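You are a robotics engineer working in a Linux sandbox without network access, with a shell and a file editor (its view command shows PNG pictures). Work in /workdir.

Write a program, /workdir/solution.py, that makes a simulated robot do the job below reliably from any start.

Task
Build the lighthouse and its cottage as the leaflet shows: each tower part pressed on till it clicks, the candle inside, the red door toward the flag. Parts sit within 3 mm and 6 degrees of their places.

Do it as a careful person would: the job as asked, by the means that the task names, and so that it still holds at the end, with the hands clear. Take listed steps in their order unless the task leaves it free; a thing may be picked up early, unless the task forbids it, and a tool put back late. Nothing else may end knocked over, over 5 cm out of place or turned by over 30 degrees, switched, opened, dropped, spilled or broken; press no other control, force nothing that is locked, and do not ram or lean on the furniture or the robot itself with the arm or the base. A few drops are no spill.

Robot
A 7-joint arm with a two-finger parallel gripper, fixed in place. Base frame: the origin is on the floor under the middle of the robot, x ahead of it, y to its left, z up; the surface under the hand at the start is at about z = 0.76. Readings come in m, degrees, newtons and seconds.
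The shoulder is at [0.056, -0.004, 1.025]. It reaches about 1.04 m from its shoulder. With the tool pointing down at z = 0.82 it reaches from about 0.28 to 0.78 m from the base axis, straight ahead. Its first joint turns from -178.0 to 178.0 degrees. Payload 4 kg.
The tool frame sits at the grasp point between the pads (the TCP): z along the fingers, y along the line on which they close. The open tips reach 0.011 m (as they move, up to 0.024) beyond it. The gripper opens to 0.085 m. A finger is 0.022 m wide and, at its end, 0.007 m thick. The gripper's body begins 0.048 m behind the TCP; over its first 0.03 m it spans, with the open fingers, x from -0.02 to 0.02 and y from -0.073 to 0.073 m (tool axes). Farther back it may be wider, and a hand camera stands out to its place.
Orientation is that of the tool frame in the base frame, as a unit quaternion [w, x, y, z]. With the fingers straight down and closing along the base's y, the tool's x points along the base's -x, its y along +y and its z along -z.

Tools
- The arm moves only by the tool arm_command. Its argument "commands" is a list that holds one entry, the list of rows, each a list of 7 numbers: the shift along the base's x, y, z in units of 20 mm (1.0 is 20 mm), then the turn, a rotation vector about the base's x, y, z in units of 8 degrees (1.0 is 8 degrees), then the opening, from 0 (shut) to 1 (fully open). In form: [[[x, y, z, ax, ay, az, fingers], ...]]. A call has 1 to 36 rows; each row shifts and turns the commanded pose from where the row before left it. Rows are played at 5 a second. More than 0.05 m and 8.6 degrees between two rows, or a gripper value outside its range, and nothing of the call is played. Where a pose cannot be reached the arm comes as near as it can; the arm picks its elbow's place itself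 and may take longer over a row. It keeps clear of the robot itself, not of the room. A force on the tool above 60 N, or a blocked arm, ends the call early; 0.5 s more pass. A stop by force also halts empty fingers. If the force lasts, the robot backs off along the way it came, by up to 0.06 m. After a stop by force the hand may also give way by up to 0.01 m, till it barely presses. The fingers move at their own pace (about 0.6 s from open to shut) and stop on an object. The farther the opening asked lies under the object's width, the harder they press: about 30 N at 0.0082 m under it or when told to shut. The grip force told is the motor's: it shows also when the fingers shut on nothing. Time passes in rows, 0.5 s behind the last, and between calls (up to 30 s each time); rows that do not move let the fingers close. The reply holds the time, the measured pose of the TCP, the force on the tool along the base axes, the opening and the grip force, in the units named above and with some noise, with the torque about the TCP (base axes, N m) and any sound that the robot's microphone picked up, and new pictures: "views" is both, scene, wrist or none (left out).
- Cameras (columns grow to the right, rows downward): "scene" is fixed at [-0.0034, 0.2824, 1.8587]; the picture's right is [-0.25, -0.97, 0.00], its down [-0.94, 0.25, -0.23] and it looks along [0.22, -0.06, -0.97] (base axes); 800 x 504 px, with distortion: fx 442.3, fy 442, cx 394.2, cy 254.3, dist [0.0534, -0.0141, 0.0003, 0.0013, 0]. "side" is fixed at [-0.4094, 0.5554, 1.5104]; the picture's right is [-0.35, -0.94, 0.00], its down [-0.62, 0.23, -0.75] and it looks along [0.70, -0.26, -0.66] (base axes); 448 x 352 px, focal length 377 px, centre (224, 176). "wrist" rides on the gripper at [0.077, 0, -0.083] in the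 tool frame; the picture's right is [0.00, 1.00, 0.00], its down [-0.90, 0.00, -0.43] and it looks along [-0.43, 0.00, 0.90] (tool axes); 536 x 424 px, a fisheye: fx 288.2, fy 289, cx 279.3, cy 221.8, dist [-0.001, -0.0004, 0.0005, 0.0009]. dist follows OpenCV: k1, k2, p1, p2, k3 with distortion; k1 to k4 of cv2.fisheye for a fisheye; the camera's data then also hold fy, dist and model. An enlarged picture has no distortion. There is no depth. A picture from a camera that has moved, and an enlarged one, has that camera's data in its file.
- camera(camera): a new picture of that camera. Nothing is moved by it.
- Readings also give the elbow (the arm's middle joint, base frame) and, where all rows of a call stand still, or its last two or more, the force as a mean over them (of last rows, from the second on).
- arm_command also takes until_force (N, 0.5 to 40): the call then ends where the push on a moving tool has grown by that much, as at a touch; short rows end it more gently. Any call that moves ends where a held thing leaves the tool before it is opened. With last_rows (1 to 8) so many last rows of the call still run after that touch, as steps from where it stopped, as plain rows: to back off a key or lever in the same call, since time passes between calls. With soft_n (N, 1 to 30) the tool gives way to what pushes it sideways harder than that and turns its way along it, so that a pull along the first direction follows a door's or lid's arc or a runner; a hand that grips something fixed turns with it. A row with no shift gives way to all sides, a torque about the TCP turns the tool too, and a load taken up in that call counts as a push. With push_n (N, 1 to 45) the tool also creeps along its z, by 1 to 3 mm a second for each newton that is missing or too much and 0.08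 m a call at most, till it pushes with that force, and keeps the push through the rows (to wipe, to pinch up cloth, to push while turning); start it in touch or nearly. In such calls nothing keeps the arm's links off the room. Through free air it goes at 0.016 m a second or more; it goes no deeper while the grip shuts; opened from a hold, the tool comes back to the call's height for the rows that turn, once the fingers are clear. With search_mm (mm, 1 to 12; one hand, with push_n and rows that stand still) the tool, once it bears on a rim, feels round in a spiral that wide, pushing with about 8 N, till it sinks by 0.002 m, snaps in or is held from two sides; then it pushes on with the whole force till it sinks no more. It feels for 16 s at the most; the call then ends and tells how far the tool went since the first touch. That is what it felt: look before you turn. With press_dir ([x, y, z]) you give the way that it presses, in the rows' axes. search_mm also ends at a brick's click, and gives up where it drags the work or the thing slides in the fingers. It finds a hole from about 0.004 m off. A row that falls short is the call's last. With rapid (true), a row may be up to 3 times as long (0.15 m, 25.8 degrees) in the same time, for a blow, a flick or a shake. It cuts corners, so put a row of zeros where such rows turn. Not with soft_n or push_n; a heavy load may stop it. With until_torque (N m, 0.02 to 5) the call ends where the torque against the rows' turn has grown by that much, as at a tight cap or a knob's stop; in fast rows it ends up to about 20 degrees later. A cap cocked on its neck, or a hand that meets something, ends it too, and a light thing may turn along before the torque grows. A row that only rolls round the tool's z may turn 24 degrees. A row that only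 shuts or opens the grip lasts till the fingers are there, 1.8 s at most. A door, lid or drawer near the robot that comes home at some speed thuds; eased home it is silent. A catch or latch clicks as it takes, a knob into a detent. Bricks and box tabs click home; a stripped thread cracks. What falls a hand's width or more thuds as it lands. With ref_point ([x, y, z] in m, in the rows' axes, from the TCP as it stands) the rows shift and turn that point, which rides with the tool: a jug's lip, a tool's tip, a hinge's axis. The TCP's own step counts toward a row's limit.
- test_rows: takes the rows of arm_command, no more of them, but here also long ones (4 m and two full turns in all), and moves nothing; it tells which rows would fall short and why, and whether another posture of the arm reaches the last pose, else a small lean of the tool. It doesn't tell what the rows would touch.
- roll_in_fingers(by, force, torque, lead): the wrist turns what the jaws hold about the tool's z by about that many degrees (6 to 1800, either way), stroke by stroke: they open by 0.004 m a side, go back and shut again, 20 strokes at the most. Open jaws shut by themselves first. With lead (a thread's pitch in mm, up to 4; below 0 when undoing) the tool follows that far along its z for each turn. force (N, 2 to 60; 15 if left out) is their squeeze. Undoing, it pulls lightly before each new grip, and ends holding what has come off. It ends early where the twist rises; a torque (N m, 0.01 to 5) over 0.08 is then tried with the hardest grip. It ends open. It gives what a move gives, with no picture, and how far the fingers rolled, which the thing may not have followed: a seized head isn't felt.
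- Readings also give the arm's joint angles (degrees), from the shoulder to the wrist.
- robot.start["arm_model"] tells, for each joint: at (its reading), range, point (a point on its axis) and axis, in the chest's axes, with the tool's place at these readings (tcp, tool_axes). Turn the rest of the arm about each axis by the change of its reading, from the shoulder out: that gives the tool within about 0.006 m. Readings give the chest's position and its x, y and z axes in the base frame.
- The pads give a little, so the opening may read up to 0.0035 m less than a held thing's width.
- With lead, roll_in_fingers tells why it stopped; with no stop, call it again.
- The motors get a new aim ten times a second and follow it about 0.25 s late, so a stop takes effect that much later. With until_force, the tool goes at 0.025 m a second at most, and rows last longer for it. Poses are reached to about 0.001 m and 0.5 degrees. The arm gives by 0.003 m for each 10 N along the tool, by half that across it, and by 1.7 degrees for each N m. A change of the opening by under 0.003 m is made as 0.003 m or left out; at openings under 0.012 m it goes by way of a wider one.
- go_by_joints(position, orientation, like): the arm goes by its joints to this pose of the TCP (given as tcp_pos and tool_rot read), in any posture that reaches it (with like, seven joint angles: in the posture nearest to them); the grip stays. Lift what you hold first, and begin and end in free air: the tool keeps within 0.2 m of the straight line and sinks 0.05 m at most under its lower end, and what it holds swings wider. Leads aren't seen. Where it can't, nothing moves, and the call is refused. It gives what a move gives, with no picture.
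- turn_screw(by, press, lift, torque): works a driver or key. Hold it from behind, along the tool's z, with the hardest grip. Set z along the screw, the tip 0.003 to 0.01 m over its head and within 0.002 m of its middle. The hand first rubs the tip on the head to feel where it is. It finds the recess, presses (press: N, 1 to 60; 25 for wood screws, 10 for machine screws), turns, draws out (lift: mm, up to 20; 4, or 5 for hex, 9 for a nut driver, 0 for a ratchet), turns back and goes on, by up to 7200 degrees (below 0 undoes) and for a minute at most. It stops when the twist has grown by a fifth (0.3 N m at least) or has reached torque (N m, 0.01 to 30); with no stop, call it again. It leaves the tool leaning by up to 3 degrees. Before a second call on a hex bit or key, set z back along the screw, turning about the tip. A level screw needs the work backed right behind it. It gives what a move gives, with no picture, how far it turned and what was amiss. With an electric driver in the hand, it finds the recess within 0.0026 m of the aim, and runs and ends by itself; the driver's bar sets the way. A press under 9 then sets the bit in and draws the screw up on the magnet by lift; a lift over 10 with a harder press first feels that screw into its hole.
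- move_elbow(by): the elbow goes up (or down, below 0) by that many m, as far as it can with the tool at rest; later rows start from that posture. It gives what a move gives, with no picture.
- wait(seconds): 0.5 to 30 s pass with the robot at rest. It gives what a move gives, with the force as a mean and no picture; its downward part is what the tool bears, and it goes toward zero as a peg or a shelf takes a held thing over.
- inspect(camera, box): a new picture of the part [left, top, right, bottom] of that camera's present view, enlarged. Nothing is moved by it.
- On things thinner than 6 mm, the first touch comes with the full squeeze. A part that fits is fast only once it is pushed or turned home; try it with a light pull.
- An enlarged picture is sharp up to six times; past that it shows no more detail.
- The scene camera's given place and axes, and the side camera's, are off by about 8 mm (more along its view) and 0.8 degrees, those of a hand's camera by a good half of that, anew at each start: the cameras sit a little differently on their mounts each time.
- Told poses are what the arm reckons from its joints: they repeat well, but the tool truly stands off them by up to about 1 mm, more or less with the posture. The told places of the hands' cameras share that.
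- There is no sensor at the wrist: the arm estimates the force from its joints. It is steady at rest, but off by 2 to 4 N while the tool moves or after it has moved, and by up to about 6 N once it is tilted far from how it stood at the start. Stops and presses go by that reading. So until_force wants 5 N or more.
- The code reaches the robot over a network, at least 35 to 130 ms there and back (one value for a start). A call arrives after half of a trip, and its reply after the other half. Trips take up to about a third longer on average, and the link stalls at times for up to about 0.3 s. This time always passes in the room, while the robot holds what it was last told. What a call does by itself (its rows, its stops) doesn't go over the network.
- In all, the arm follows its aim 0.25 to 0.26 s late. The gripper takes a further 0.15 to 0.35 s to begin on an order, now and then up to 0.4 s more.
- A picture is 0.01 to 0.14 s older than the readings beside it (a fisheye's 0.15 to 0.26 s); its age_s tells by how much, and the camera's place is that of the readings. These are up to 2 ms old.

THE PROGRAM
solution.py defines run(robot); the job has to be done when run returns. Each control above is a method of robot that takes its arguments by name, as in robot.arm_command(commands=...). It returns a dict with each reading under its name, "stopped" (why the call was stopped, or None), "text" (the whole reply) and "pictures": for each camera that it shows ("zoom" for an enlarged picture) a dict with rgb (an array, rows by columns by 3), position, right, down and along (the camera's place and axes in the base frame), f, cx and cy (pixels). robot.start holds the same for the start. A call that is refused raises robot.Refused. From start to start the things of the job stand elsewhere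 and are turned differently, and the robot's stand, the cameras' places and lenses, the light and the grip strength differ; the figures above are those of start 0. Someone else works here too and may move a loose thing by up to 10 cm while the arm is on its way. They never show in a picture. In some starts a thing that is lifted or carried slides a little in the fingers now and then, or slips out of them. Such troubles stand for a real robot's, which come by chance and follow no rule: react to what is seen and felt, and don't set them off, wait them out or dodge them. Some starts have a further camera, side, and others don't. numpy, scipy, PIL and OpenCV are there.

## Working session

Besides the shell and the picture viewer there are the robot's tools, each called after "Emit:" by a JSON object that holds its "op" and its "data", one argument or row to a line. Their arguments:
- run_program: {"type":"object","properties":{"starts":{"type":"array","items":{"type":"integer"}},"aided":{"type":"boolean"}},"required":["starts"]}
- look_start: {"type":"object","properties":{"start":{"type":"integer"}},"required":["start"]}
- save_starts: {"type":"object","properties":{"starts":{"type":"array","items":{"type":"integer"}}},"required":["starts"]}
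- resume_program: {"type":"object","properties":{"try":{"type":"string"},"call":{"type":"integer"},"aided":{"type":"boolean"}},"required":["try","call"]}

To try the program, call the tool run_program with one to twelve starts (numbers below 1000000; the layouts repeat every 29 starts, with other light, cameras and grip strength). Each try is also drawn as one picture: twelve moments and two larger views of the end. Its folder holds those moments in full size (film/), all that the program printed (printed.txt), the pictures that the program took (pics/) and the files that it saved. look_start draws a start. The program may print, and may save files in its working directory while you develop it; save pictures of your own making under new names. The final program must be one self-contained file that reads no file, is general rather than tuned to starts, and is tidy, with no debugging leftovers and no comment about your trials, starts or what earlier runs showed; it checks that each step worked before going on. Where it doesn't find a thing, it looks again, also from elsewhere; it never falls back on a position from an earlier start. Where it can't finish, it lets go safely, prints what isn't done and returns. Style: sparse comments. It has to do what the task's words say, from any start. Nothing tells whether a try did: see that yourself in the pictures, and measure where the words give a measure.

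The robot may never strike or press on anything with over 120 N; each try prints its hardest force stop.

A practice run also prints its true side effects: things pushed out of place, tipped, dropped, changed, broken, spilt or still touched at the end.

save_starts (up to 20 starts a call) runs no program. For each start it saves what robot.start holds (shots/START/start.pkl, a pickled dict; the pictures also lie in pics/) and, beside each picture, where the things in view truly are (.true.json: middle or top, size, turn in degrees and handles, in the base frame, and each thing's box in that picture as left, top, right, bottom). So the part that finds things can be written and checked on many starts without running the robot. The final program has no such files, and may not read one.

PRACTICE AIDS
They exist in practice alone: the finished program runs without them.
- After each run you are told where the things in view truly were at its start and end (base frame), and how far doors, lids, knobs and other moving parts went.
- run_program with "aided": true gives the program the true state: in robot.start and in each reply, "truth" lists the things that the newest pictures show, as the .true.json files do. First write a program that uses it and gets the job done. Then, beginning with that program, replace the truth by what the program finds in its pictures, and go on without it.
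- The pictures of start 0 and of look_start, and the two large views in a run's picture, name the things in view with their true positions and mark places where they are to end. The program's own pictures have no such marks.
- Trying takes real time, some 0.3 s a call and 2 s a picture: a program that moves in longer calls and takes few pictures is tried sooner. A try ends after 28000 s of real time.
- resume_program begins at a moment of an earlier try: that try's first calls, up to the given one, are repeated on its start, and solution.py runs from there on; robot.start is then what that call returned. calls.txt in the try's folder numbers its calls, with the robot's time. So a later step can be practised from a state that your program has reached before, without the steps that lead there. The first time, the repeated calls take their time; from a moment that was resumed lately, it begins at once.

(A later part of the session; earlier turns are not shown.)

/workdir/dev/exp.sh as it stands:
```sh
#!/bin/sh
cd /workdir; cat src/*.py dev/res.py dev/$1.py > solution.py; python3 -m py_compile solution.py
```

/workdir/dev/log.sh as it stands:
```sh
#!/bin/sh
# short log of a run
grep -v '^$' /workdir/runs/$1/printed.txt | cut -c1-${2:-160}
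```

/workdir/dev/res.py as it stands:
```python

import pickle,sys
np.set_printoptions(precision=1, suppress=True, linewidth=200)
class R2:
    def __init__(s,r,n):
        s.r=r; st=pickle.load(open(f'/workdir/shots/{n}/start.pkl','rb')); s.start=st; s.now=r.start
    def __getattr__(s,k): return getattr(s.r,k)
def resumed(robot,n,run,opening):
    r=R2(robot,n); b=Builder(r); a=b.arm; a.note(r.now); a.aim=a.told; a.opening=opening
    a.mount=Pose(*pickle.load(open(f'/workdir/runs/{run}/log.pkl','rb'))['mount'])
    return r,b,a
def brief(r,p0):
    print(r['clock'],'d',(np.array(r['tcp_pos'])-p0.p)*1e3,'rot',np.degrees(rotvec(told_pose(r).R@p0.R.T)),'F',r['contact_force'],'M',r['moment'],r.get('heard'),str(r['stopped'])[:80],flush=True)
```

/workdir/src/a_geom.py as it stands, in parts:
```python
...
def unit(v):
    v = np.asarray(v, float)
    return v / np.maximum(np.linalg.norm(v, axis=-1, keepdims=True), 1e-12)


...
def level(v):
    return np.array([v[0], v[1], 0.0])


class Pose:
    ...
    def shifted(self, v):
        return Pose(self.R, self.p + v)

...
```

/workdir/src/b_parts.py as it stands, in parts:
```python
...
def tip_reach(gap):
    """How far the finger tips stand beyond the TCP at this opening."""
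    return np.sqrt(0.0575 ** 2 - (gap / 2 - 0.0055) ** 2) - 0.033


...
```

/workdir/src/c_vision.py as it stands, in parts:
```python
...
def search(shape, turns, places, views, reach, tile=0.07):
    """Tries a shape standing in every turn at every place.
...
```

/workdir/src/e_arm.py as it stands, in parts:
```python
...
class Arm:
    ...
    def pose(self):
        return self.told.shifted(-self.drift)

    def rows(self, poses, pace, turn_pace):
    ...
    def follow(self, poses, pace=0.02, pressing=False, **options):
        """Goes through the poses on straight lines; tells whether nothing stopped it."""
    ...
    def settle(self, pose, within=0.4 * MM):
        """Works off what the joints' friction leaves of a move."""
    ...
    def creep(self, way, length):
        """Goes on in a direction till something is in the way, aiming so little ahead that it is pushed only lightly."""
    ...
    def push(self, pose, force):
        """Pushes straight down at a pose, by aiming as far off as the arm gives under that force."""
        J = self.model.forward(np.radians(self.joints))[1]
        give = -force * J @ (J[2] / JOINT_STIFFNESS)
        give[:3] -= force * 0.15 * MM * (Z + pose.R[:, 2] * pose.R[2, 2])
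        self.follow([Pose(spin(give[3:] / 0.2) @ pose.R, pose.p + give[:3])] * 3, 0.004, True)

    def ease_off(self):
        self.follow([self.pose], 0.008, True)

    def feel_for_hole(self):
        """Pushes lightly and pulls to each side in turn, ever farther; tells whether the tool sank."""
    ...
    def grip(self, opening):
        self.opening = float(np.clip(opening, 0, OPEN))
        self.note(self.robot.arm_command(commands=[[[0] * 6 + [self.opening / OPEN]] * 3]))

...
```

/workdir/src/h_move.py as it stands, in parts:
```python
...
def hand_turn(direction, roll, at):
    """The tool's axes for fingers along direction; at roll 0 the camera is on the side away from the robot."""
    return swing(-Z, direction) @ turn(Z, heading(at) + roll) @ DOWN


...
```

```bash
cd /workdir && f(){ echo "## $1"; dev/log.sh 023_start$1 160 | awk -v a=$2 -v b=$3 '$1>=a && $1<=b' | sed 's/  */ /g'; }; f 38 490 519; f 39 566 604; f 32 476 508; f 35 440 490; f 31 548 588
```

```text
## 38
 492 757 grasp change [-0.2 -0.1 -0. ] [-0. -0.1 0. ] 0.63 d[ 0.4 -1.6 -0.6] tilt 0.2/0 yaw 20/-107.0
 495 760 lined up [ 0.1 0.2 11.6] 0.4 F [-1.1 1.3 1.2]
 498 765 creep [ 0.3 -0.2 1.3] 0.5 F [-1.4 1.3 9. ]
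 498 765 slid True [ 0.3 -0.2 1.3] F [-1.4 1.3 9. ]
 501 769 == lantern
 507 777 refit True [0.3 0.2 0. ] -0.1
 507 777 confirm lantern True d[ 0.8 -1.1 0.1] tilt 0.5/0 yaw 20/-107.0 0.64 seat [0.4 1.8 0.5 0. ]
 507 777 pressing tilt 0 roll 0 c0.00
 516 790 creep [ 0.3 0.6 -1.4] 0.4 F [0.1 0.5 7.8]
 517 793 stop: None heard: snap, pop F [1.9, -0.9, 20.3] gap 0.0369
 517 793 push 27 [ 0.3 0.6 -1.4] -> [ 1. -2. -4.7] 0.5 F [ 1.9 -0.9 20.3] gap 36.9
 518 795 stop: row 5: the held thing left the tool heard: snap, pop F [1.8, 0.7, 5.7] gap 0.0348
 518 795 push 33 [ 1. -2. -4.7] -> [ 1.3 -4.5 -14.9] 0.7 F [1.8 0.7 5.7] gap 34.8
 519 798 stop: None heard: pop, snap F [2.4, 0.3, 33.7] gap 0.0328
 519 798 push 39 [ 1.3 -4.5 -14.9] -> [ 0.8 -4.2 -20.4] 1.0 F [ 2.4 0.3 33.7] gap 32.8
## 39
 566 827 grasp change [-0.3 0. -0.3] [-0.3 0.2 -0. ] 0.55 d[-0.3 0.8 -0.6] tilt 0.1/1 yaw 17/112.0
 569 831 grasp change [ 0.3 -0.1 -0.2] [ 0.1 0.1 -0. ] 0.57 d[-0.1 1.6 -0.2] tilt 0.1/1 yaw 17/112.0
 571 833 lined up [-0.1 0. 11.1] 0.1 F [-1.1 -1.1 -0.2]
 574 837 creep [-0. 0.4 1.7] 0.3 F [-2.5 -1.5 8.1]
 574 837 slid True [-0. 0.4 1.7] F [-2.5 -1.5 8.1]
 577 842 == lantern
 583 850 refit True [ 0.2 0.1 -0.5] -0.4
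 583 850 confirm lantern True d[-0.8 2. -0.4] tilt 0.3/0 yaw 17/111.0 0.57 seat [0.4 1.9 0.3 0. ]
 583 850 pressing tilt 8 roll 0 c0.50
 592 863 creep [ 0.4 0.2 -0.9] 0.5 F [-0.6 -2.4 6.9]
 593 865 stop: None heard: snap, pop F [0.9, -0.8, 18.5] gap 0.0326
 593 865 push 27 [ 0.4 0.2 -0.9] -> [ 2.2 -1.8 -4.7] 0.8 F [ 0.9 -0.8 18.5] gap 32.6
 594 867 stop: row 3: the held thing left the tool heard: snap F [-1.5, -1.5, 4.4] gap 0.0285
 594 867 push 33 [ 2.2 -1.8 -4.7] -> [ 4.1 -2.9 -3.7] 0.5 F [-1.5 -1.5 4.4] gap 28.5
 595 868 stop: row 1: the held thing left the tool heard: pop F [-0.2, -0.8, 0.7] gap 0.03
 596 869 stop: None heard: snap F [-1.2, 0.1, -0.9] gap 0.03
 596 869 press True 6
 596 869 == dome
 602 878 confirm dome True d[-0.6 1.4 0.4] tilt 15.7/16 yaw 0/6.0 0.62
 602 878 to_seat w51 pitch 0 tip [0. 0. 2.] | tilt 16 roll 21 op 69 c0.05 | tilt 0 roll 3 op 69 c0.72 | 1.98 0.7s
## 32
 478 755 island True [ 0.4 0.2 -0. ] -0.3 0.70
 479 755 grasp change [-0.2 -0.1 0.4] [0.1 0.3 0. ] 0.57 d[-1.8 0.5 -0.1] tilt 0.3/0 yaw 18/6.0
 482 759 grasp change [-0. -0. -0.] [-0.1 -0.1 0. ] 0.59 d[-2.2 -0.5 0.1] tilt 0.2/0 yaw 18/6.0
 486 764 lined up [ 0.1 0.2 11.2] 0.3 F [0.6 0.6 2. ]
 488 767 stop: None heard: snap, pop, pop F [0.6, 0.3, 5.3] gap 0.0417
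 489 768 stop: None heard: snap F [0.0, -0.9, 7.9] gap 0.0417
 489 768 creep [-0.5 -0. -0.1] 0.5 F [ 0. -0.9 7.9]
 489 768 slid True [-0.5 -0. -0.1] F [ 0. -0.9 7.9]
 490 769 stop: None heard: snap F [0.5, -1.0, 4.9] gap 0.0417
 490 769 eased [-1. 0.1 -0.1] F [ 0.5 -1. 4.9]
 492 772 == lantern
 498 781 refit True [-0.1 -0.1 0. ] -0.2
 498 781 confirm lantern True d[-1.9 -0.2 0.4] tilt 0.8/0 yaw 48/6.0 0.65 seat [0.4 0.2 0.8 0. ]
 498 781 pressing tilt 0 roll 0 c0.00
 505 793 creep [ 0.1 0.3 -0.7] 0.3 F [1. 1.3 8.5]
 506 796 push 27 [ 0.1 0.3 -0.7] -> [-1.4 0.9 -1.9] 0.3 F [ 0.7 1.6 25.5] gap 31.6
 507 798 stop: row 3: the held thing left the tool heard: None F [1.2, 1.0, 1.7] gap 0.0297
 508 799 press True 6
 508 799 == dome
## 35
 441 674 press True 5
 441 674 == candle
 447 682 confirm candle True d[0.3 2. 0.9] tilt 0.5/0 yaw -1/132.0 0.51
 447 682 to_seat w24 pitch 0 tip [0. 0. 9.] | tilt 0 roll -6 op 42 c0.00 | tilt 0 roll -4 op 42 c0.00 | 0.83 0.2s
 455 695 reach d[0.3 1.9 0.9] tilt 0.4/0 yaw -1/132.0 tool err [-1. -0.5 0.3] F [ 0.3 -0.8 2.9] q [ 23. 37. 1. 105. -1. 38. -8.]
 456 696 took gap 23.6
 460 701 island True [0.4 0.1 0.2] -0.3 0.70
 461 701 grasp change [-1.3 0.5 -0.3] [ 0.5 -0.1 -0. ] 0.41 d[ 0. 1.5 -0.5] tilt 0.3/0 yaw 30/163.0
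 464 705 grasp change [-0.1 0.2 -0.1] [-0. 0.3 0. ] 0.44 d[ 0.6 0.4 -0.4] tilt 0.4/0 yaw 30/163.0
 468 709 lined up [ 0.2 0.7 10.9] 0.4 F [-0.1 -0.4 -1.9]
 470 712 stop: None heard: pop F [0.5, -0.7, 5.1] gap 0.0236
 471 713 stop: None heard: snap F [0.8, -0.5, 5.7] gap 0.0236
 471 713 creep [ 0.1 -0. -0.5] 0.4 F [ 0.8 -0.5 5.7]
 471 713 slid True [ 0.1 -0. -0.5] F [ 0.8 -0.5 5.7]
 474 717 == candle
 480 726 refit True [ 0.4 -0.3 -0.6] -0.6
 480 726 confirm candle True d[ 0.7 1.5 -0.7] tilt 0.8/0 yaw -44/163.0 0.46 seat [0.3 0.4 0.8 0. ]
 480 726 == lantern
 486 736 confirm lantern True d[-0.9 1.4 0.4] tilt 22.7/23 yaw 2/33.0 0.64
 486 736 to_seat w42 pitch 0 tip [ 0. 0. 16.] | tilt 23 roll -73 op 60 c0.00 | tilt 0 roll -4 op 60 c0.00 | 0.77 0.0s
## 31
 550 850 grasp change [ 0.1 0. -0.1] [-0.1 -0.2 0. ] 0.49 d[-0.1 1.1 0.3] tilt 0.2/0 yaw 90/37.0
 554 854 lined up [ 0.3 1.1 10.8] 0.2 F [-0.7 -0.7 -1.5]
 556 858 stop: None heard: pop F [-0.6, -1.0, 3.7] gap 0.0511
 557 859 stop: None heard: snap F [-1.6, -2.1, 6.7] gap 0.0511
 557 859 creep [0.3 0.8 1.7] 0.7 F [-1.6 -2.1 6.7]
 557 859 slid True [0.3 0.8 1.7] F [-1.6 -2.1 6.7]
 560 864 == dome
 566 872 refit True [-0.2 0. -1.2] 0.0
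 566 872 confirm dome True d[-0.3 1.5 -0.5] tilt 0.0/0 yaw 90/37.0 0.58 seat [0.5 1.5 0. 0. ]
 566 872 pressing tilt 0 roll 0 c0.00
 573 883 creep [-0.3 0.7 -0.6] 0.3 F [-1.6 -0.7 5.7]
 574 885 stop: None heard: snap F [0.0, 1.4, 22.5] gap 0.0
 574 885 push 27 [-0.3 0.7 -0.6] -> [-0.7 -0.5 -1.8] 0.4 F [ 0. 1.4 22.5] gap 0.0
 576 888 press True 7
 576 888 == flag
 582 897 refit True [-0.8 0.5 -0.5] 0.3
 582 897 confirm flag True d[-1.2 1.5 0.3] tilt 0.1/0 yaw -45/-45.0 0.50 seat [ 0.6 -0.1 0.1 0.5]
 582 897 == roof
 588 908 refit True [-0.8 0. -0.6] 0.3
 588 908 confirm roof True d[-0.9 0.6 0.2] tilt 1.7/0 yaw -45/135.0 0.42 seat [0.6 0.9 1.7 0.1]
 588 908 END cpu 80 []
 588 908 FINAL cot 1/-0/0/0 fla 2/-1/0/0 roo 1/0/0/0 lws 1/-1/0/-1 lrs 1/0/0/0 sws 1/0/0/0 srs 1/0/0/0 gal 1/1/0/0 can 2/0/0/0 lan 1/-0/0/0 dom 1/-0/0/0
```

```bash
cd /workdir && cat > dev/x5.py <<'EOF'
def run(robot):
    r,b,a=resumed(robot,12,'018_start12',0.022); p0=a.told
    note=a.note
    def n(o): note(o); brief(o,p0)
    a.note=n
    top=a.pose; a.follow([top.shifted(Z*.02)]); a.grip(.076)
    g=top.shifted(-Z*(.017+tip_reach(.022)-tip_reach(.058))); a.follow([g],.004); a.settle(g); a.grip(0); g=a.pose
    s0=a.snaps
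    print('LIFT 30')
    a.follow([g.shifted(Z*.03)],.004); a.settle(g.shifted(Z*.011)); a.creep(-Z,.014)
    if a.pose.p[2]>g.p[2]+.003: print('FEEL',a.feel_for_hole()); a.creep(-Z,a.pose.p[2]-g.p[2]+.003)
    a.push(Pose(g.R,a.pose.p),16); a.push(Pose(g.R,a.pose.p),22); a.push(Pose(g.R,a.pose.p),28); a.ease_off()
    print('snaps',a.snaps-s0)
    a.grip(.085); a.follow([g.shifted(Z*.08)])
    if a.snaps>s0: return
    print('SIDE')
    at=np.array([g.p[0],g.p[1],.846]); out=unit(level(at))
    d=unit(out*np.sin(np.radians(72))-Z*np.cos(np.radians(72)))
    side=Pose(hand_turn(d,0,at),at-d*.008)
    pre=side.shifted(-out*.09)
    a.note=note
    way=[g.shifted(Z*.08-out*.1),Pose(pre.R,pre.p+Z*.12),pre]
    print(robot.test_rows(commands=[a.rows(way,1,170)])['text'])
    a.follow(way); a.settle(pre); print(a.joints)
    p0=side
    a.note=n
    a.follow([side],.006); a.settle(side); a.grip(0); g=a.pose
    for f in (10,16,22,28):
        a.push(Pose(g.R,a.pose.p),f)
    a.ease_off(); a.grip(.085); a.follow([pre])
EOF
dev/exp.sh x5
```

```text
(no output)
```

Emit:
{"op": "resume_program", "data": {
  "try": "018_start12",
  "call": 397,
  "aided": true
}}

```text
start 12: the program ran to its end; ended at 680 s after 35 calls; force stops 0; side effects: none; picture: runs/024_start12/film.png
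truly, at the start (base frame, m): rocky island middle [0.492, 0.431, 0.78], turned -42.0 degrees; battery candle middle [0.673, 0.165, 0.785], turned -44.0 degrees; white cottage middle [0.721, 0.07, 0.787], turned 126.0 degrees; blue cottage roof middle [0.586, 0.138, 0.782], turned 89.0 degrees; yellow flag pole middle [0.66, 0.198, 0.773], turned -104.0 degrees; large white storey middle [0.248, 0.635, 0.788], turned 147.0 degrees; large red storey middle [0.182, 0.534, 0.788], turned 35.0 degrees; small white storey middle [0.218, 0.721, 0.788], turned 38.0 degrees; small red storey middle [0.272, 0.483, 0.788], turned 53.0 degrees; blue gallery middle [0.098, 0.622, 0.781], turned 44.0 degrees; clear lantern middle [0.671, 0.309, 0.788], turned 42.0 degrees; red dome middle [0.589, 0.261, 0.786], turned 133.0 degrees; cottage board middle [0.698, 0.164, 0.775], turned -45.0 degrees
truly, at the end (base frame, m): rocky island middle [0.507, 0.446, 0.78], turned -37.0 degrees; battery candle middle [0.673, 0.165, 0.785], turned -44.0 degrees; white cottage middle [0.549, 0.422, 0.808], turned -37.0 degrees; blue cottage roof middle [0.549, 0.421, 0.833], turned 143.0 degrees; yellow flag pole middle [0.501, 0.385, 0.822], turned -48.0 degrees; large white storey middle [0.476, 0.485, 0.814], turned 142.0 degrees; large red storey middle [0.476, 0.485, 0.846], turned 14.0 degrees; small white storey middle [0.476, 0.485, 0.878], turned 53.0 degrees; small red storey middle [0.476, 0.485, 0.91], turned 46.0 degrees; blue gallery middle [0.476, 0.485, 0.935], turned 22.0 degrees; clear lantern middle [0.671, 0.309, 0.788], turned 42.0 degrees; red dome middle [0.511, 0.251, 0.779], turned 121.0 degrees; tower board middle [0.257, 0.611, 0.764], turned -50.0 degrees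; lighthouse leaflet middle [0.664, 0.565, 0.893], turned -45.0 degrees; cottage board middle [0.698, 0.164, 0.775], turned -45.0 degrees; striped menu card middle [0.38, 0.813, 0.802], turned -10.0 degrees
0.1  -0.3 -21.5] rot [0. 0. 0.] F [-0.6, 1.1, 2.0] M [-0.22, -0.22, -0.09] None None
LIFT 30
628.7 d [-0.2 -0.3  8.1] rot [0.  0.5 0. ] F [1.4, 0.7, 0.5] M [-0.27, 0.17, 0.1] None None
629.8 d [-0.2 -1.  -6.2] rot [0. 0. 0.] F [-0.2, -0.3, 1.3] M [-0.1, -0.12, 0.05] None None
630.8 d [-0.1  0.  -9.9] rot [0. 0. 0.] F [-0.8, 2.5, 1.7] M [-0.6, -0.23, 0.29] None None
631.8 d [-0.1 -0.1 -9.6] rot [0. 0. 0.] F [-0.7, 2.4, 1.7] M [-0.57, -0.24, 0.28] None None
632.8 d [ -0.1  -1.2 -10.9] rot [0. 0. 0.] F [1.3, 0.4, 0.7] M [-0.23, 0.09, 0.22] None None
634.6 d [  0.2  -0.9 -18.2] rot [0. 0. 0.] F [1.2, 1.2, 1.3] M [-0.33, -0.09, 0.28] None None
636.5 d [  0.1  -0.6 -21.6] rot [0. 0. 0.] F [-0.5, 0.2, 5.9] M [-0.2, -0.24, 0.22] None None
638.3 d [  0.2  -0.9 -21.8] rot [-0.   0.4  0. ] F [0.5, 2.4, 15.7] M [-0.27, -0.25, 0.15] None None
639.9 d [  0.6  -1.2 -22.3] rot [-0.   0.4  0. ] F [1.8, 2.5, 20.7] M [-0.31, 0.11, 0.15] None None
641.5 d [  0.1  -1.  -23.4] rot [0.  0.5 0. ] F [0.0, 2.5, 26.4] M [-0.37, -0.09, 0.18] None None
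643.0 d [  0.4  -0.9 -23.2] rot [-0.2  0.9 -0.1] F [0.1, 1.2, 1.8] M [-0.3, -0.19, 0.16] None None
snaps 0
644.6 d [  0.4  -1.  -23.3] rot [-0.2  0.9 -0.1] F [-0.1, 1.0, 1.3] M [-0.29, -0.17, 0.17] None None
646.4 d [ 0.5 -0.5 58.3] rot [0.  0.3 0. ] F [0.9, 0.4, 3.2] M [-0.11, -0.2, -0.18] None None
SIDE
every row is in reach
[   7.5  106.2  -75.4  143.     3.9 -107.    89. ]
663.9 d [ 0.1 -2.3  0.2] rot [-0.1  0.2 -0.2] F [-9.4, 0.6, 5.2] M [-0.75, -0.24, -1.4] None None
664.9 d [-0.1 -0.6  0.4] rot [-0.1  0.2 -0.5] F [-10.8, -0.9, 4.2] M [-0.58, -0.38, -1.5] None None
665.9 d [ 0.  -0.3  0.4] rot [-0.2  0.  -0.2] F [-9.6, -2.4, 6.1] M [-0.65, -0.34, -1.33] None None
668.2 d [ 0.6  1.7 -0.8] rot [-0.   0.   0.8] F [-5.7, 5.6, 4.4] M [-0.66, 0.02, -0.87] None None
669.9 d [ 0.5  1.7 -0.9] rot [-0.3  0.2  1. ] F [-5.7, 6.0, 11.7] M [-0.68, -0.26, -0.84] None None
671.5 d [ 0.5  1.6 -1.1] rot [-0.  -0.   1.1] F [-6.5, 5.5, 18.1] M [-0.66, -0.24, -0.85] None None
673.1 d [ 0.4  1.4 -1.3] rot [0.  0.1 1. ] F [-5.3, 5.3, 23.8] M [-0.54, -0.12, -0.74] snap None
674.7 d [-0.5  0.3 -4.5] rot [0.2 0.  1.3] F [-7.9, 3.6, 24.3] M [-0.32, -0.26, -0.7] None None
675.9 d [-0.7  0.4 -4.5] rot [0.1 0.3 1.6] F [-9.0, 5.3, 5.3] M [-0.66, -0.06, -1.06] None None
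677.8 d [-0.3  0.1 -4.7] rot [0.  0.4 1.4] F [-5.5, 4.9, 5.5] M [-0.92, 0.09, -0.74] None None
679.6 d [-61.9 -64.8   0.1] rot [-0.2  0.2 -0. ] F [-3.2, 3.1, 5.3] M [-0.79, 0.05, -0.5] None None
```

```bash
cd /workdir && cut -c1-170 runs/024_start12/printed.txt | head -30
```

```text
618.1 d [-0.2 -0.5 20.2] rot [-0.1  0.5  0. ] F [0.4, 0.3, 2.9] M [0.06, 0.01, -0.06] None None
620.1 d [-0.2 -0.5 20. ] rot [-0.1  0.6  0. ] F [0.4, 0.3, 2.9] M [0.07, 0.02, -0.06] None None
623.1 d [ -0.1  -0.3 -22. ] rot [-0.1  0.6  0. ] F [-1.0, 1.1, 1.8] M [-0.23, -0.38, 0.06] None None
624.2 d [ -0.2  -0.2 -21.7] rot [0. 0. 0.] F [0.8, 1.6, 2.1] M [-0.29, -0.04, -0.03] None None
626.3 d [ -0.1  -0.3 -21.5] rot [0. 0. 0.] F [-0.6, 1.1, 2.0] M [-0.22, -0.22, -0.09] None None
LIFT 30
628.7 d [-0.2 -0.3  8.1] rot [0.  0.5 0. ] F [1.4, 0.7, 0.5] M [-0.27, 0.17, 0.1] None None
629.8 d [-0.2 -1.  -6.2] rot [0. 0. 0.] F [-0.2, -0.3, 1.3] M [-0.1, -0.12, 0.05] None None
630.8 d [-0.1  0.  -9.9] rot [0. 0. 0.] F [-0.8, 2.5, 1.7] M [-0.6, -0.23, 0.29] None None
631.8 d [-0.1 -0.1 -9.6] rot [0. 0. 0.] F [-0.7, 2.4, 1.7] M [-0.57, -0.24, 0.28] None None
632.8 d [ -0.1  -1.2 -10.9] rot [0. 0. 0.] F [1.3, 0.4, 0.7] M [-0.23, 0.09, 0.22] None None
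634.6 d [  0.2  -0.9 -18.2] rot [0. 0. 0.] F [1.2, 1.2, 1.3] M [-0.33, -0.09, 0.28] None None
636.5 d [  0.1  -0.6 -21.6] rot [0. 0. 0.] F [-0.5, 0.2, 5.9] M [-0.2, -0.24, 0.22] None None
638.3 d [  0.2  -0.9 -21.8] rot [-0.   0.4  0. ] F [0.5, 2.4, 15.7] M [-0.27, -0.25, 0.15] None None
639.9 d [  0.6  -1.2 -22.3] rot [-0.   0.4  0. ] F [1.8, 2.5, 20.7] M [-0.31, 0.11, 0.15] None None
641.5 d [  0.1  -1.  -23.4] rot [0.  0.5 0. ] F [0.0, 2.5, 26.4] M [-0.37, -0.09, 0.18] None None
643.0 d [  0.4  -0.9 -23.2] rot [-0.2  0.9 -0.1] F [0.1, 1.2, 1.8] M [-0.3, -0.19, 0.16] None None
snaps 0
644.6 d [  0.4  -1.  -23.3] rot [-0.2  0.9 -0.1] F [-0.1, 1.0, 1.3] M [-0.29, -0.17, 0.17] None None
646.4 d [ 0.5 -0.5 58.3] rot [0.  0.3 0. ] F [0.9, 0.4, 3.2] M [-0.11, -0.2, -0.18] None None
SIDE
every row is in reach
[   7.5  106.2  -75.4  143.     3.9 -107.    89. ]
663.9 d [ 0.1 -2.3  0.2] rot [-0.1  0.2 -0.2] F [-9.4, 0.6, 5.2] M [-0.75, -0.24, -1.4] None None
664.9 d [-0.1 -0.6  0.4] rot [-0.1  0.2 -0.5] F [-10.8, -0.9, 4.2] M [-0.58, -0.38, -1.5] None None
665.9 d [ 0.  -0.3  0.4] rot [-0.2  0.  -0.2] F [-9.6, -2.4, 6.1] M [-0.65, -0.34, -1.33] None None
668.2 d [ 0.6  1.7 -0.8] rot [-0.   0.   0.8] F [-5.7, 5.6, 4.4] M [-0.66, 0.02, -0.87] None None
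669.9 d [ 0.5  1.7 -0.9] rot [-0.3  0.2  1. ] F [-5.7, 6.0, 11.7] M [-0.68, -0.26, -0.84] None None
671.5 d [ 0.5  1.6 -1.1] rot [-0.  -0.   1.1] F [-6.5, 5.5, 18.1] M [-0.66, -0.24, -0.85] None None
673.1 d [ 0.4  1.4 -1.3] rot [0.  0.1 1. ] F [-5.3, 5.3, 23.8] M [-0.54, -0.12, -0.74] snap None
```

```bash
cd /workdir && dev/log.sh 022_start14 150 | awk '/== gallery/{f=1} f' | sed 's/  */ /g' | head -52; python3 - <<'EOF'
import re,glob,numpy as np
for r in sorted(glob.glob('/workdir/runs/02[23]_start*')):
    L=[l for l in open(r+'/printed.txt') if l.strip()]
    cur=None;out=[]
    for l in L:
        if '==' in l: cur=l.split('==')[1].strip()
        m=re.search(r'push (\d+) \[(.*?)\] -> \[(.*?)\].*F \[(.*?)\] gap (\S+)',l)
        if m and cur in('gallery','lantern'):
            a,b=[np.array(x.split(),float) for x in (m[2],m[3])]
            out.append('%s%s lat %.1f dz %.1f gap %s'%(cur[0],m[1],np.hypot(*(b-a)[:2]),(b-a)[2],m[5]))
    print(r[-7:],' | '.join(out)[:170])
EOF
```

```text
 394 584 == gallery
 400 594 confirm gallery True d[-0.3 -2.3 -0.2] tilt 0.3/0 yaw 0/-45.0 0.51
 400 594 to_seat w58 pitch 0 tip [0. 0. 5.] | tilt 0 roll -3 op 76 c0.00 | tilt 0 roll -0 op 76 c0.00 | 0.73 0.0s
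 407 604 reach d[-0.5 -2.4 0. ] tilt 0.5/0 yaw 0/-45.0 tool err [-0.1 -0.2 -0.2] F [-0.1 -1.7 -0.1] q [ 81. 62. -7. 50. 7. 68. -11.]
 408 607 took gap 58.1
 412 613 island True [-0.1 -0.2 -0.2] -0.2 0.78
 413 613 grasp change [-0.2 -0.2 -0.8] [-0.1 -0.2 -0. ] 0.45 d[-0.6 -1.4 -0.3] tilt 0.1/0 yaw -28/-73.0
 416 616 grasp change [0.1 0.3 0.1] [-0.2 0. -0. ] 0.46 d[-0.5 -1.5 0. ] tilt 0.1/0 yaw -28/-73.0
 420 620 lined up [ 0.1 0.6 10.5] 0.3 F [ 1. -0.3 2.5]
 422 624 creep [0.4 0.1 2.6] 0.2 F [-1.7 -2.9 9.7]
 422 624 slid True [0.4 0.1 2.6] F [-1.7 -2.9 9.7]
 425 628 == gallery
 431 637 refit True [-0. -0.8 -0.4] 0.1
 431 637 confirm gallery True d[-0.4 -1.6 -0.4] tilt 0.4/0 yaw -28/-75.0 0.53 seat [0.2 2. 0.4 0. ]
 431 637 pressing tilt 0 roll 0 c0.00
 440 651 creep [ 0.4 -0.2 0.3] 0.4 F [ 0.3 -2.4 14.5]
 441 653 stop: None heard: snap F [0.3, -0.8, 25.1] gap 0.022
 441 653 push 27 [ 0.4 -0.2 0.3] -> [ 0. -0.1 -1.1] 0.2 F [ 0.3 -0.8 25.1] gap 22.0
 443 656 press True 5
 443 656 == candle
 449 664 confirm candle True d[-0.1 -1.5 -0.2] tilt 27.1/27 yaw 3/51.0 0.55
 449 664 to_seat w24 pitch 15 tip [-1. 1. 11.] | tilt 12 roll -78 op 42 c0.00 | tilt 15 roll -0 op 42 c0.00 | 1.97 0.4s
 455 675 reach d[-0. -1.4 -0.2] tilt 27.2/27 yaw 2/51.0 tool err [ 0.1 -0.2 -0. ] F [1. 0.6 1.1] q [ 58. 41. 22. 103. -2. 40. -85.]
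 456 676 took gap 23.6
 460 683 island True [ 0.3 -0.3 0.2] -0.2 0.71
 461 683 grasp change [ 0.1 -0.1 -2. ] [ 0.1 0.4 -0. ] 0.48 d[-0.4 -1.3 1. ] tilt 0.5/0 yaw 92/145.0
 464 686 grasp change [0.1 0. 0.1] [ 0.1 -0.2 -0. ] 0.46 d[-0.2 -2.3 0. ] tilt 0.5/0 yaw 92/145.0
 465 688 lined up [ 0.1 -0.3 11.3] 0.3 F [ 0.6 -1.4 0.9]
 468 692 creep [ 0.3 -0.2 0.7] 0.2 F [ 0.6 -0.4 9. ]
 468 692 slid True [ 0.3 -0.2 0.7] F [ 0.6 -0.4 9. ]
 471 696 == candle
 477 705 refit True [ 0.7 -0.7 -1.4] -0.4
 477 705 confirm candle True d[ 0.2 -2.2 -0.6] tilt 0.3/0 yaw 122/145.0 0.53 seat [0.5 1.3 0.3 0. ]
 477 705 == lantern
 483 714 confirm lantern True d[-0.6 -1.3 -0.1] tilt 0.1/0 yaw -0/-21.0 0.65
 483 714 to_seat w42 pitch 0 tip [ 0. 0. 16.] | tilt 0 roll 7 op 60 c0.00 | tilt 0 roll -1 op 60 c0.00 | 0.45 0.0s
 493 728 reach d[-0.8 -1.4 0.1] tilt 0.1/0 yaw 0/-21.0 tool err [-1. 0.5 -0.7] F [0.1 0.3 1.3] q [ 23. 37. -5. 104. 6. 39. -2.]
 494 730 took gap 41.0
 498 735 island True [ 0.2 -0.4 -0.7] -0.3 0.73
 499 735 grasp change [-0.2 0.3 -0.2] [0.1 0.6 0. ] 0.61 d[-0.6 -2.1 0. ] tilt 0.6/0 yaw 17/-3.0
 502 739 grasp change [ 0.1 -0.5 0.2] [0.2 0. 0. ] 0.62 d[-0.4 -1.8 -0.1] tilt 0.2/1 yaw 17/-3.0
 506 743 lined up [ 0.1 -0.2 10.6] 0.6 F [1.4 1. 0.6]
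 509 748 creep [0.3 0.6 1.8] 1.0 F [-0.7 -2.3 8.9]
 509 748 slid True [0.3 0.6 1.8] F [-0.7 -2.3 8.9]
 512 752 == lantern
 518 760 refit True [ 0.2 -0.7 -0.4] -0.2
 518 760 confirm lantern True d[-0.6 -1.4 -0.2] tilt 0.8/0 yaw 122/-2.0 0.64 seat [0.4 2.1 0.8 0. ]
 518 760 pressing tilt 0 roll 0 c0.00
 527 773 creep [ 0.4 0.6 -1. ] 0.4 F [ 1.7 -0.1 11.1]
 528 775 stop: None heard: snap F [0.7, -1.6, 22.0] gap 0.0308
 528 775 push 27 [ 0.4 0.6 -1. ] -> [ 0.3 -0.1 -2.3] 0.0 F [ 0.7 -1.6 22. ] gap 30.8
 530 778 press True 6
_start0 g27 lat 1.4 dz -1.2 gap 22.4 | l27 lat 0.4 dz -1.2 gap 31.1
start10 g27 lat 0.6 dz -1.1 gap 22.4 | l27 lat 0.8 dz -1.5 gap 31.2
start12 g27 lat 0.2 dz -1.1 gap 22.8 | l27 lat 0.7 dz -0.6 gap 30.8
start14 g27 lat 0.4 dz -1.4 gap 22.0 | l27 lat 0.7 dz -1.3 gap 30.8
start16 
_start2 g27 lat 0.9 dz -1.2 gap 22.8 | l27 lat 0.9 dz -1.6 gap 30.8
_start3 g27 lat 1.0 dz -1.3 gap 22.4 | l27 lat 0.5 dz -1.6 gap 30.8
_start5 g27 lat 1.3 dz -1.0 gap 22.3 | l27 lat 0.6 dz -1.6 gap 30.7
_start8 g27 lat 0.9 dz -1.3 gap 22.4 | l27 lat 0.9 dz -1.4 gap 31.2
_start9 g27 lat 1.1 dz -1.5 gap 22.5 | g33 lat 0.2 dz -0.4 gap 24.3 | l27 lat 2.1 dz -2.3 gap 32.4
start16 
start31 g27 lat 0.7 dz -1.0 gap 22.4 | l27 lat 0.6 dz -1.5 gap 30.4
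start32 g27 lat 0.8 dz -1.2 gap 22.4 | l27 lat 1.6 dz -1.2 gap 31.6
start35 g27 lat 0.2 dz -1.2 gap 22.8 | l27 lat 0.5 dz -1.5 gap 30.8
start36 
start38 g27 lat 0.4 dz -1.3 gap 22.1 | l27 lat 2.7 dz -3.3 gap 36.9 | l33 lat 2.5 dz -10.2 gap 34.8 | l39 lat 0.6 dz -5.5 gap 32.8 | l45 lat 0.2 dz -0.4 gap 33.5
start39 g27 lat 0.5 dz -1.2 gap 22.6 | l27 lat 2.7 dz -3.8 gap 32.6 | l33 lat 2.2 dz 1.0 gap 28.5
start41 g27 lat 0.5 dz -1.3 gap 22.4 | l27 lat 1.3 dz -1.4 gap 30.4
start45 g27 lat 0.9 dz -1.2 gap 22.9 | l27 lat 1.0 dz -1.4 gap 30.9
start48 g27 lat 0.4 dz -0.9 gap 22.3 | l27 lat 1.0 dz -1.7 gap 30.7
```

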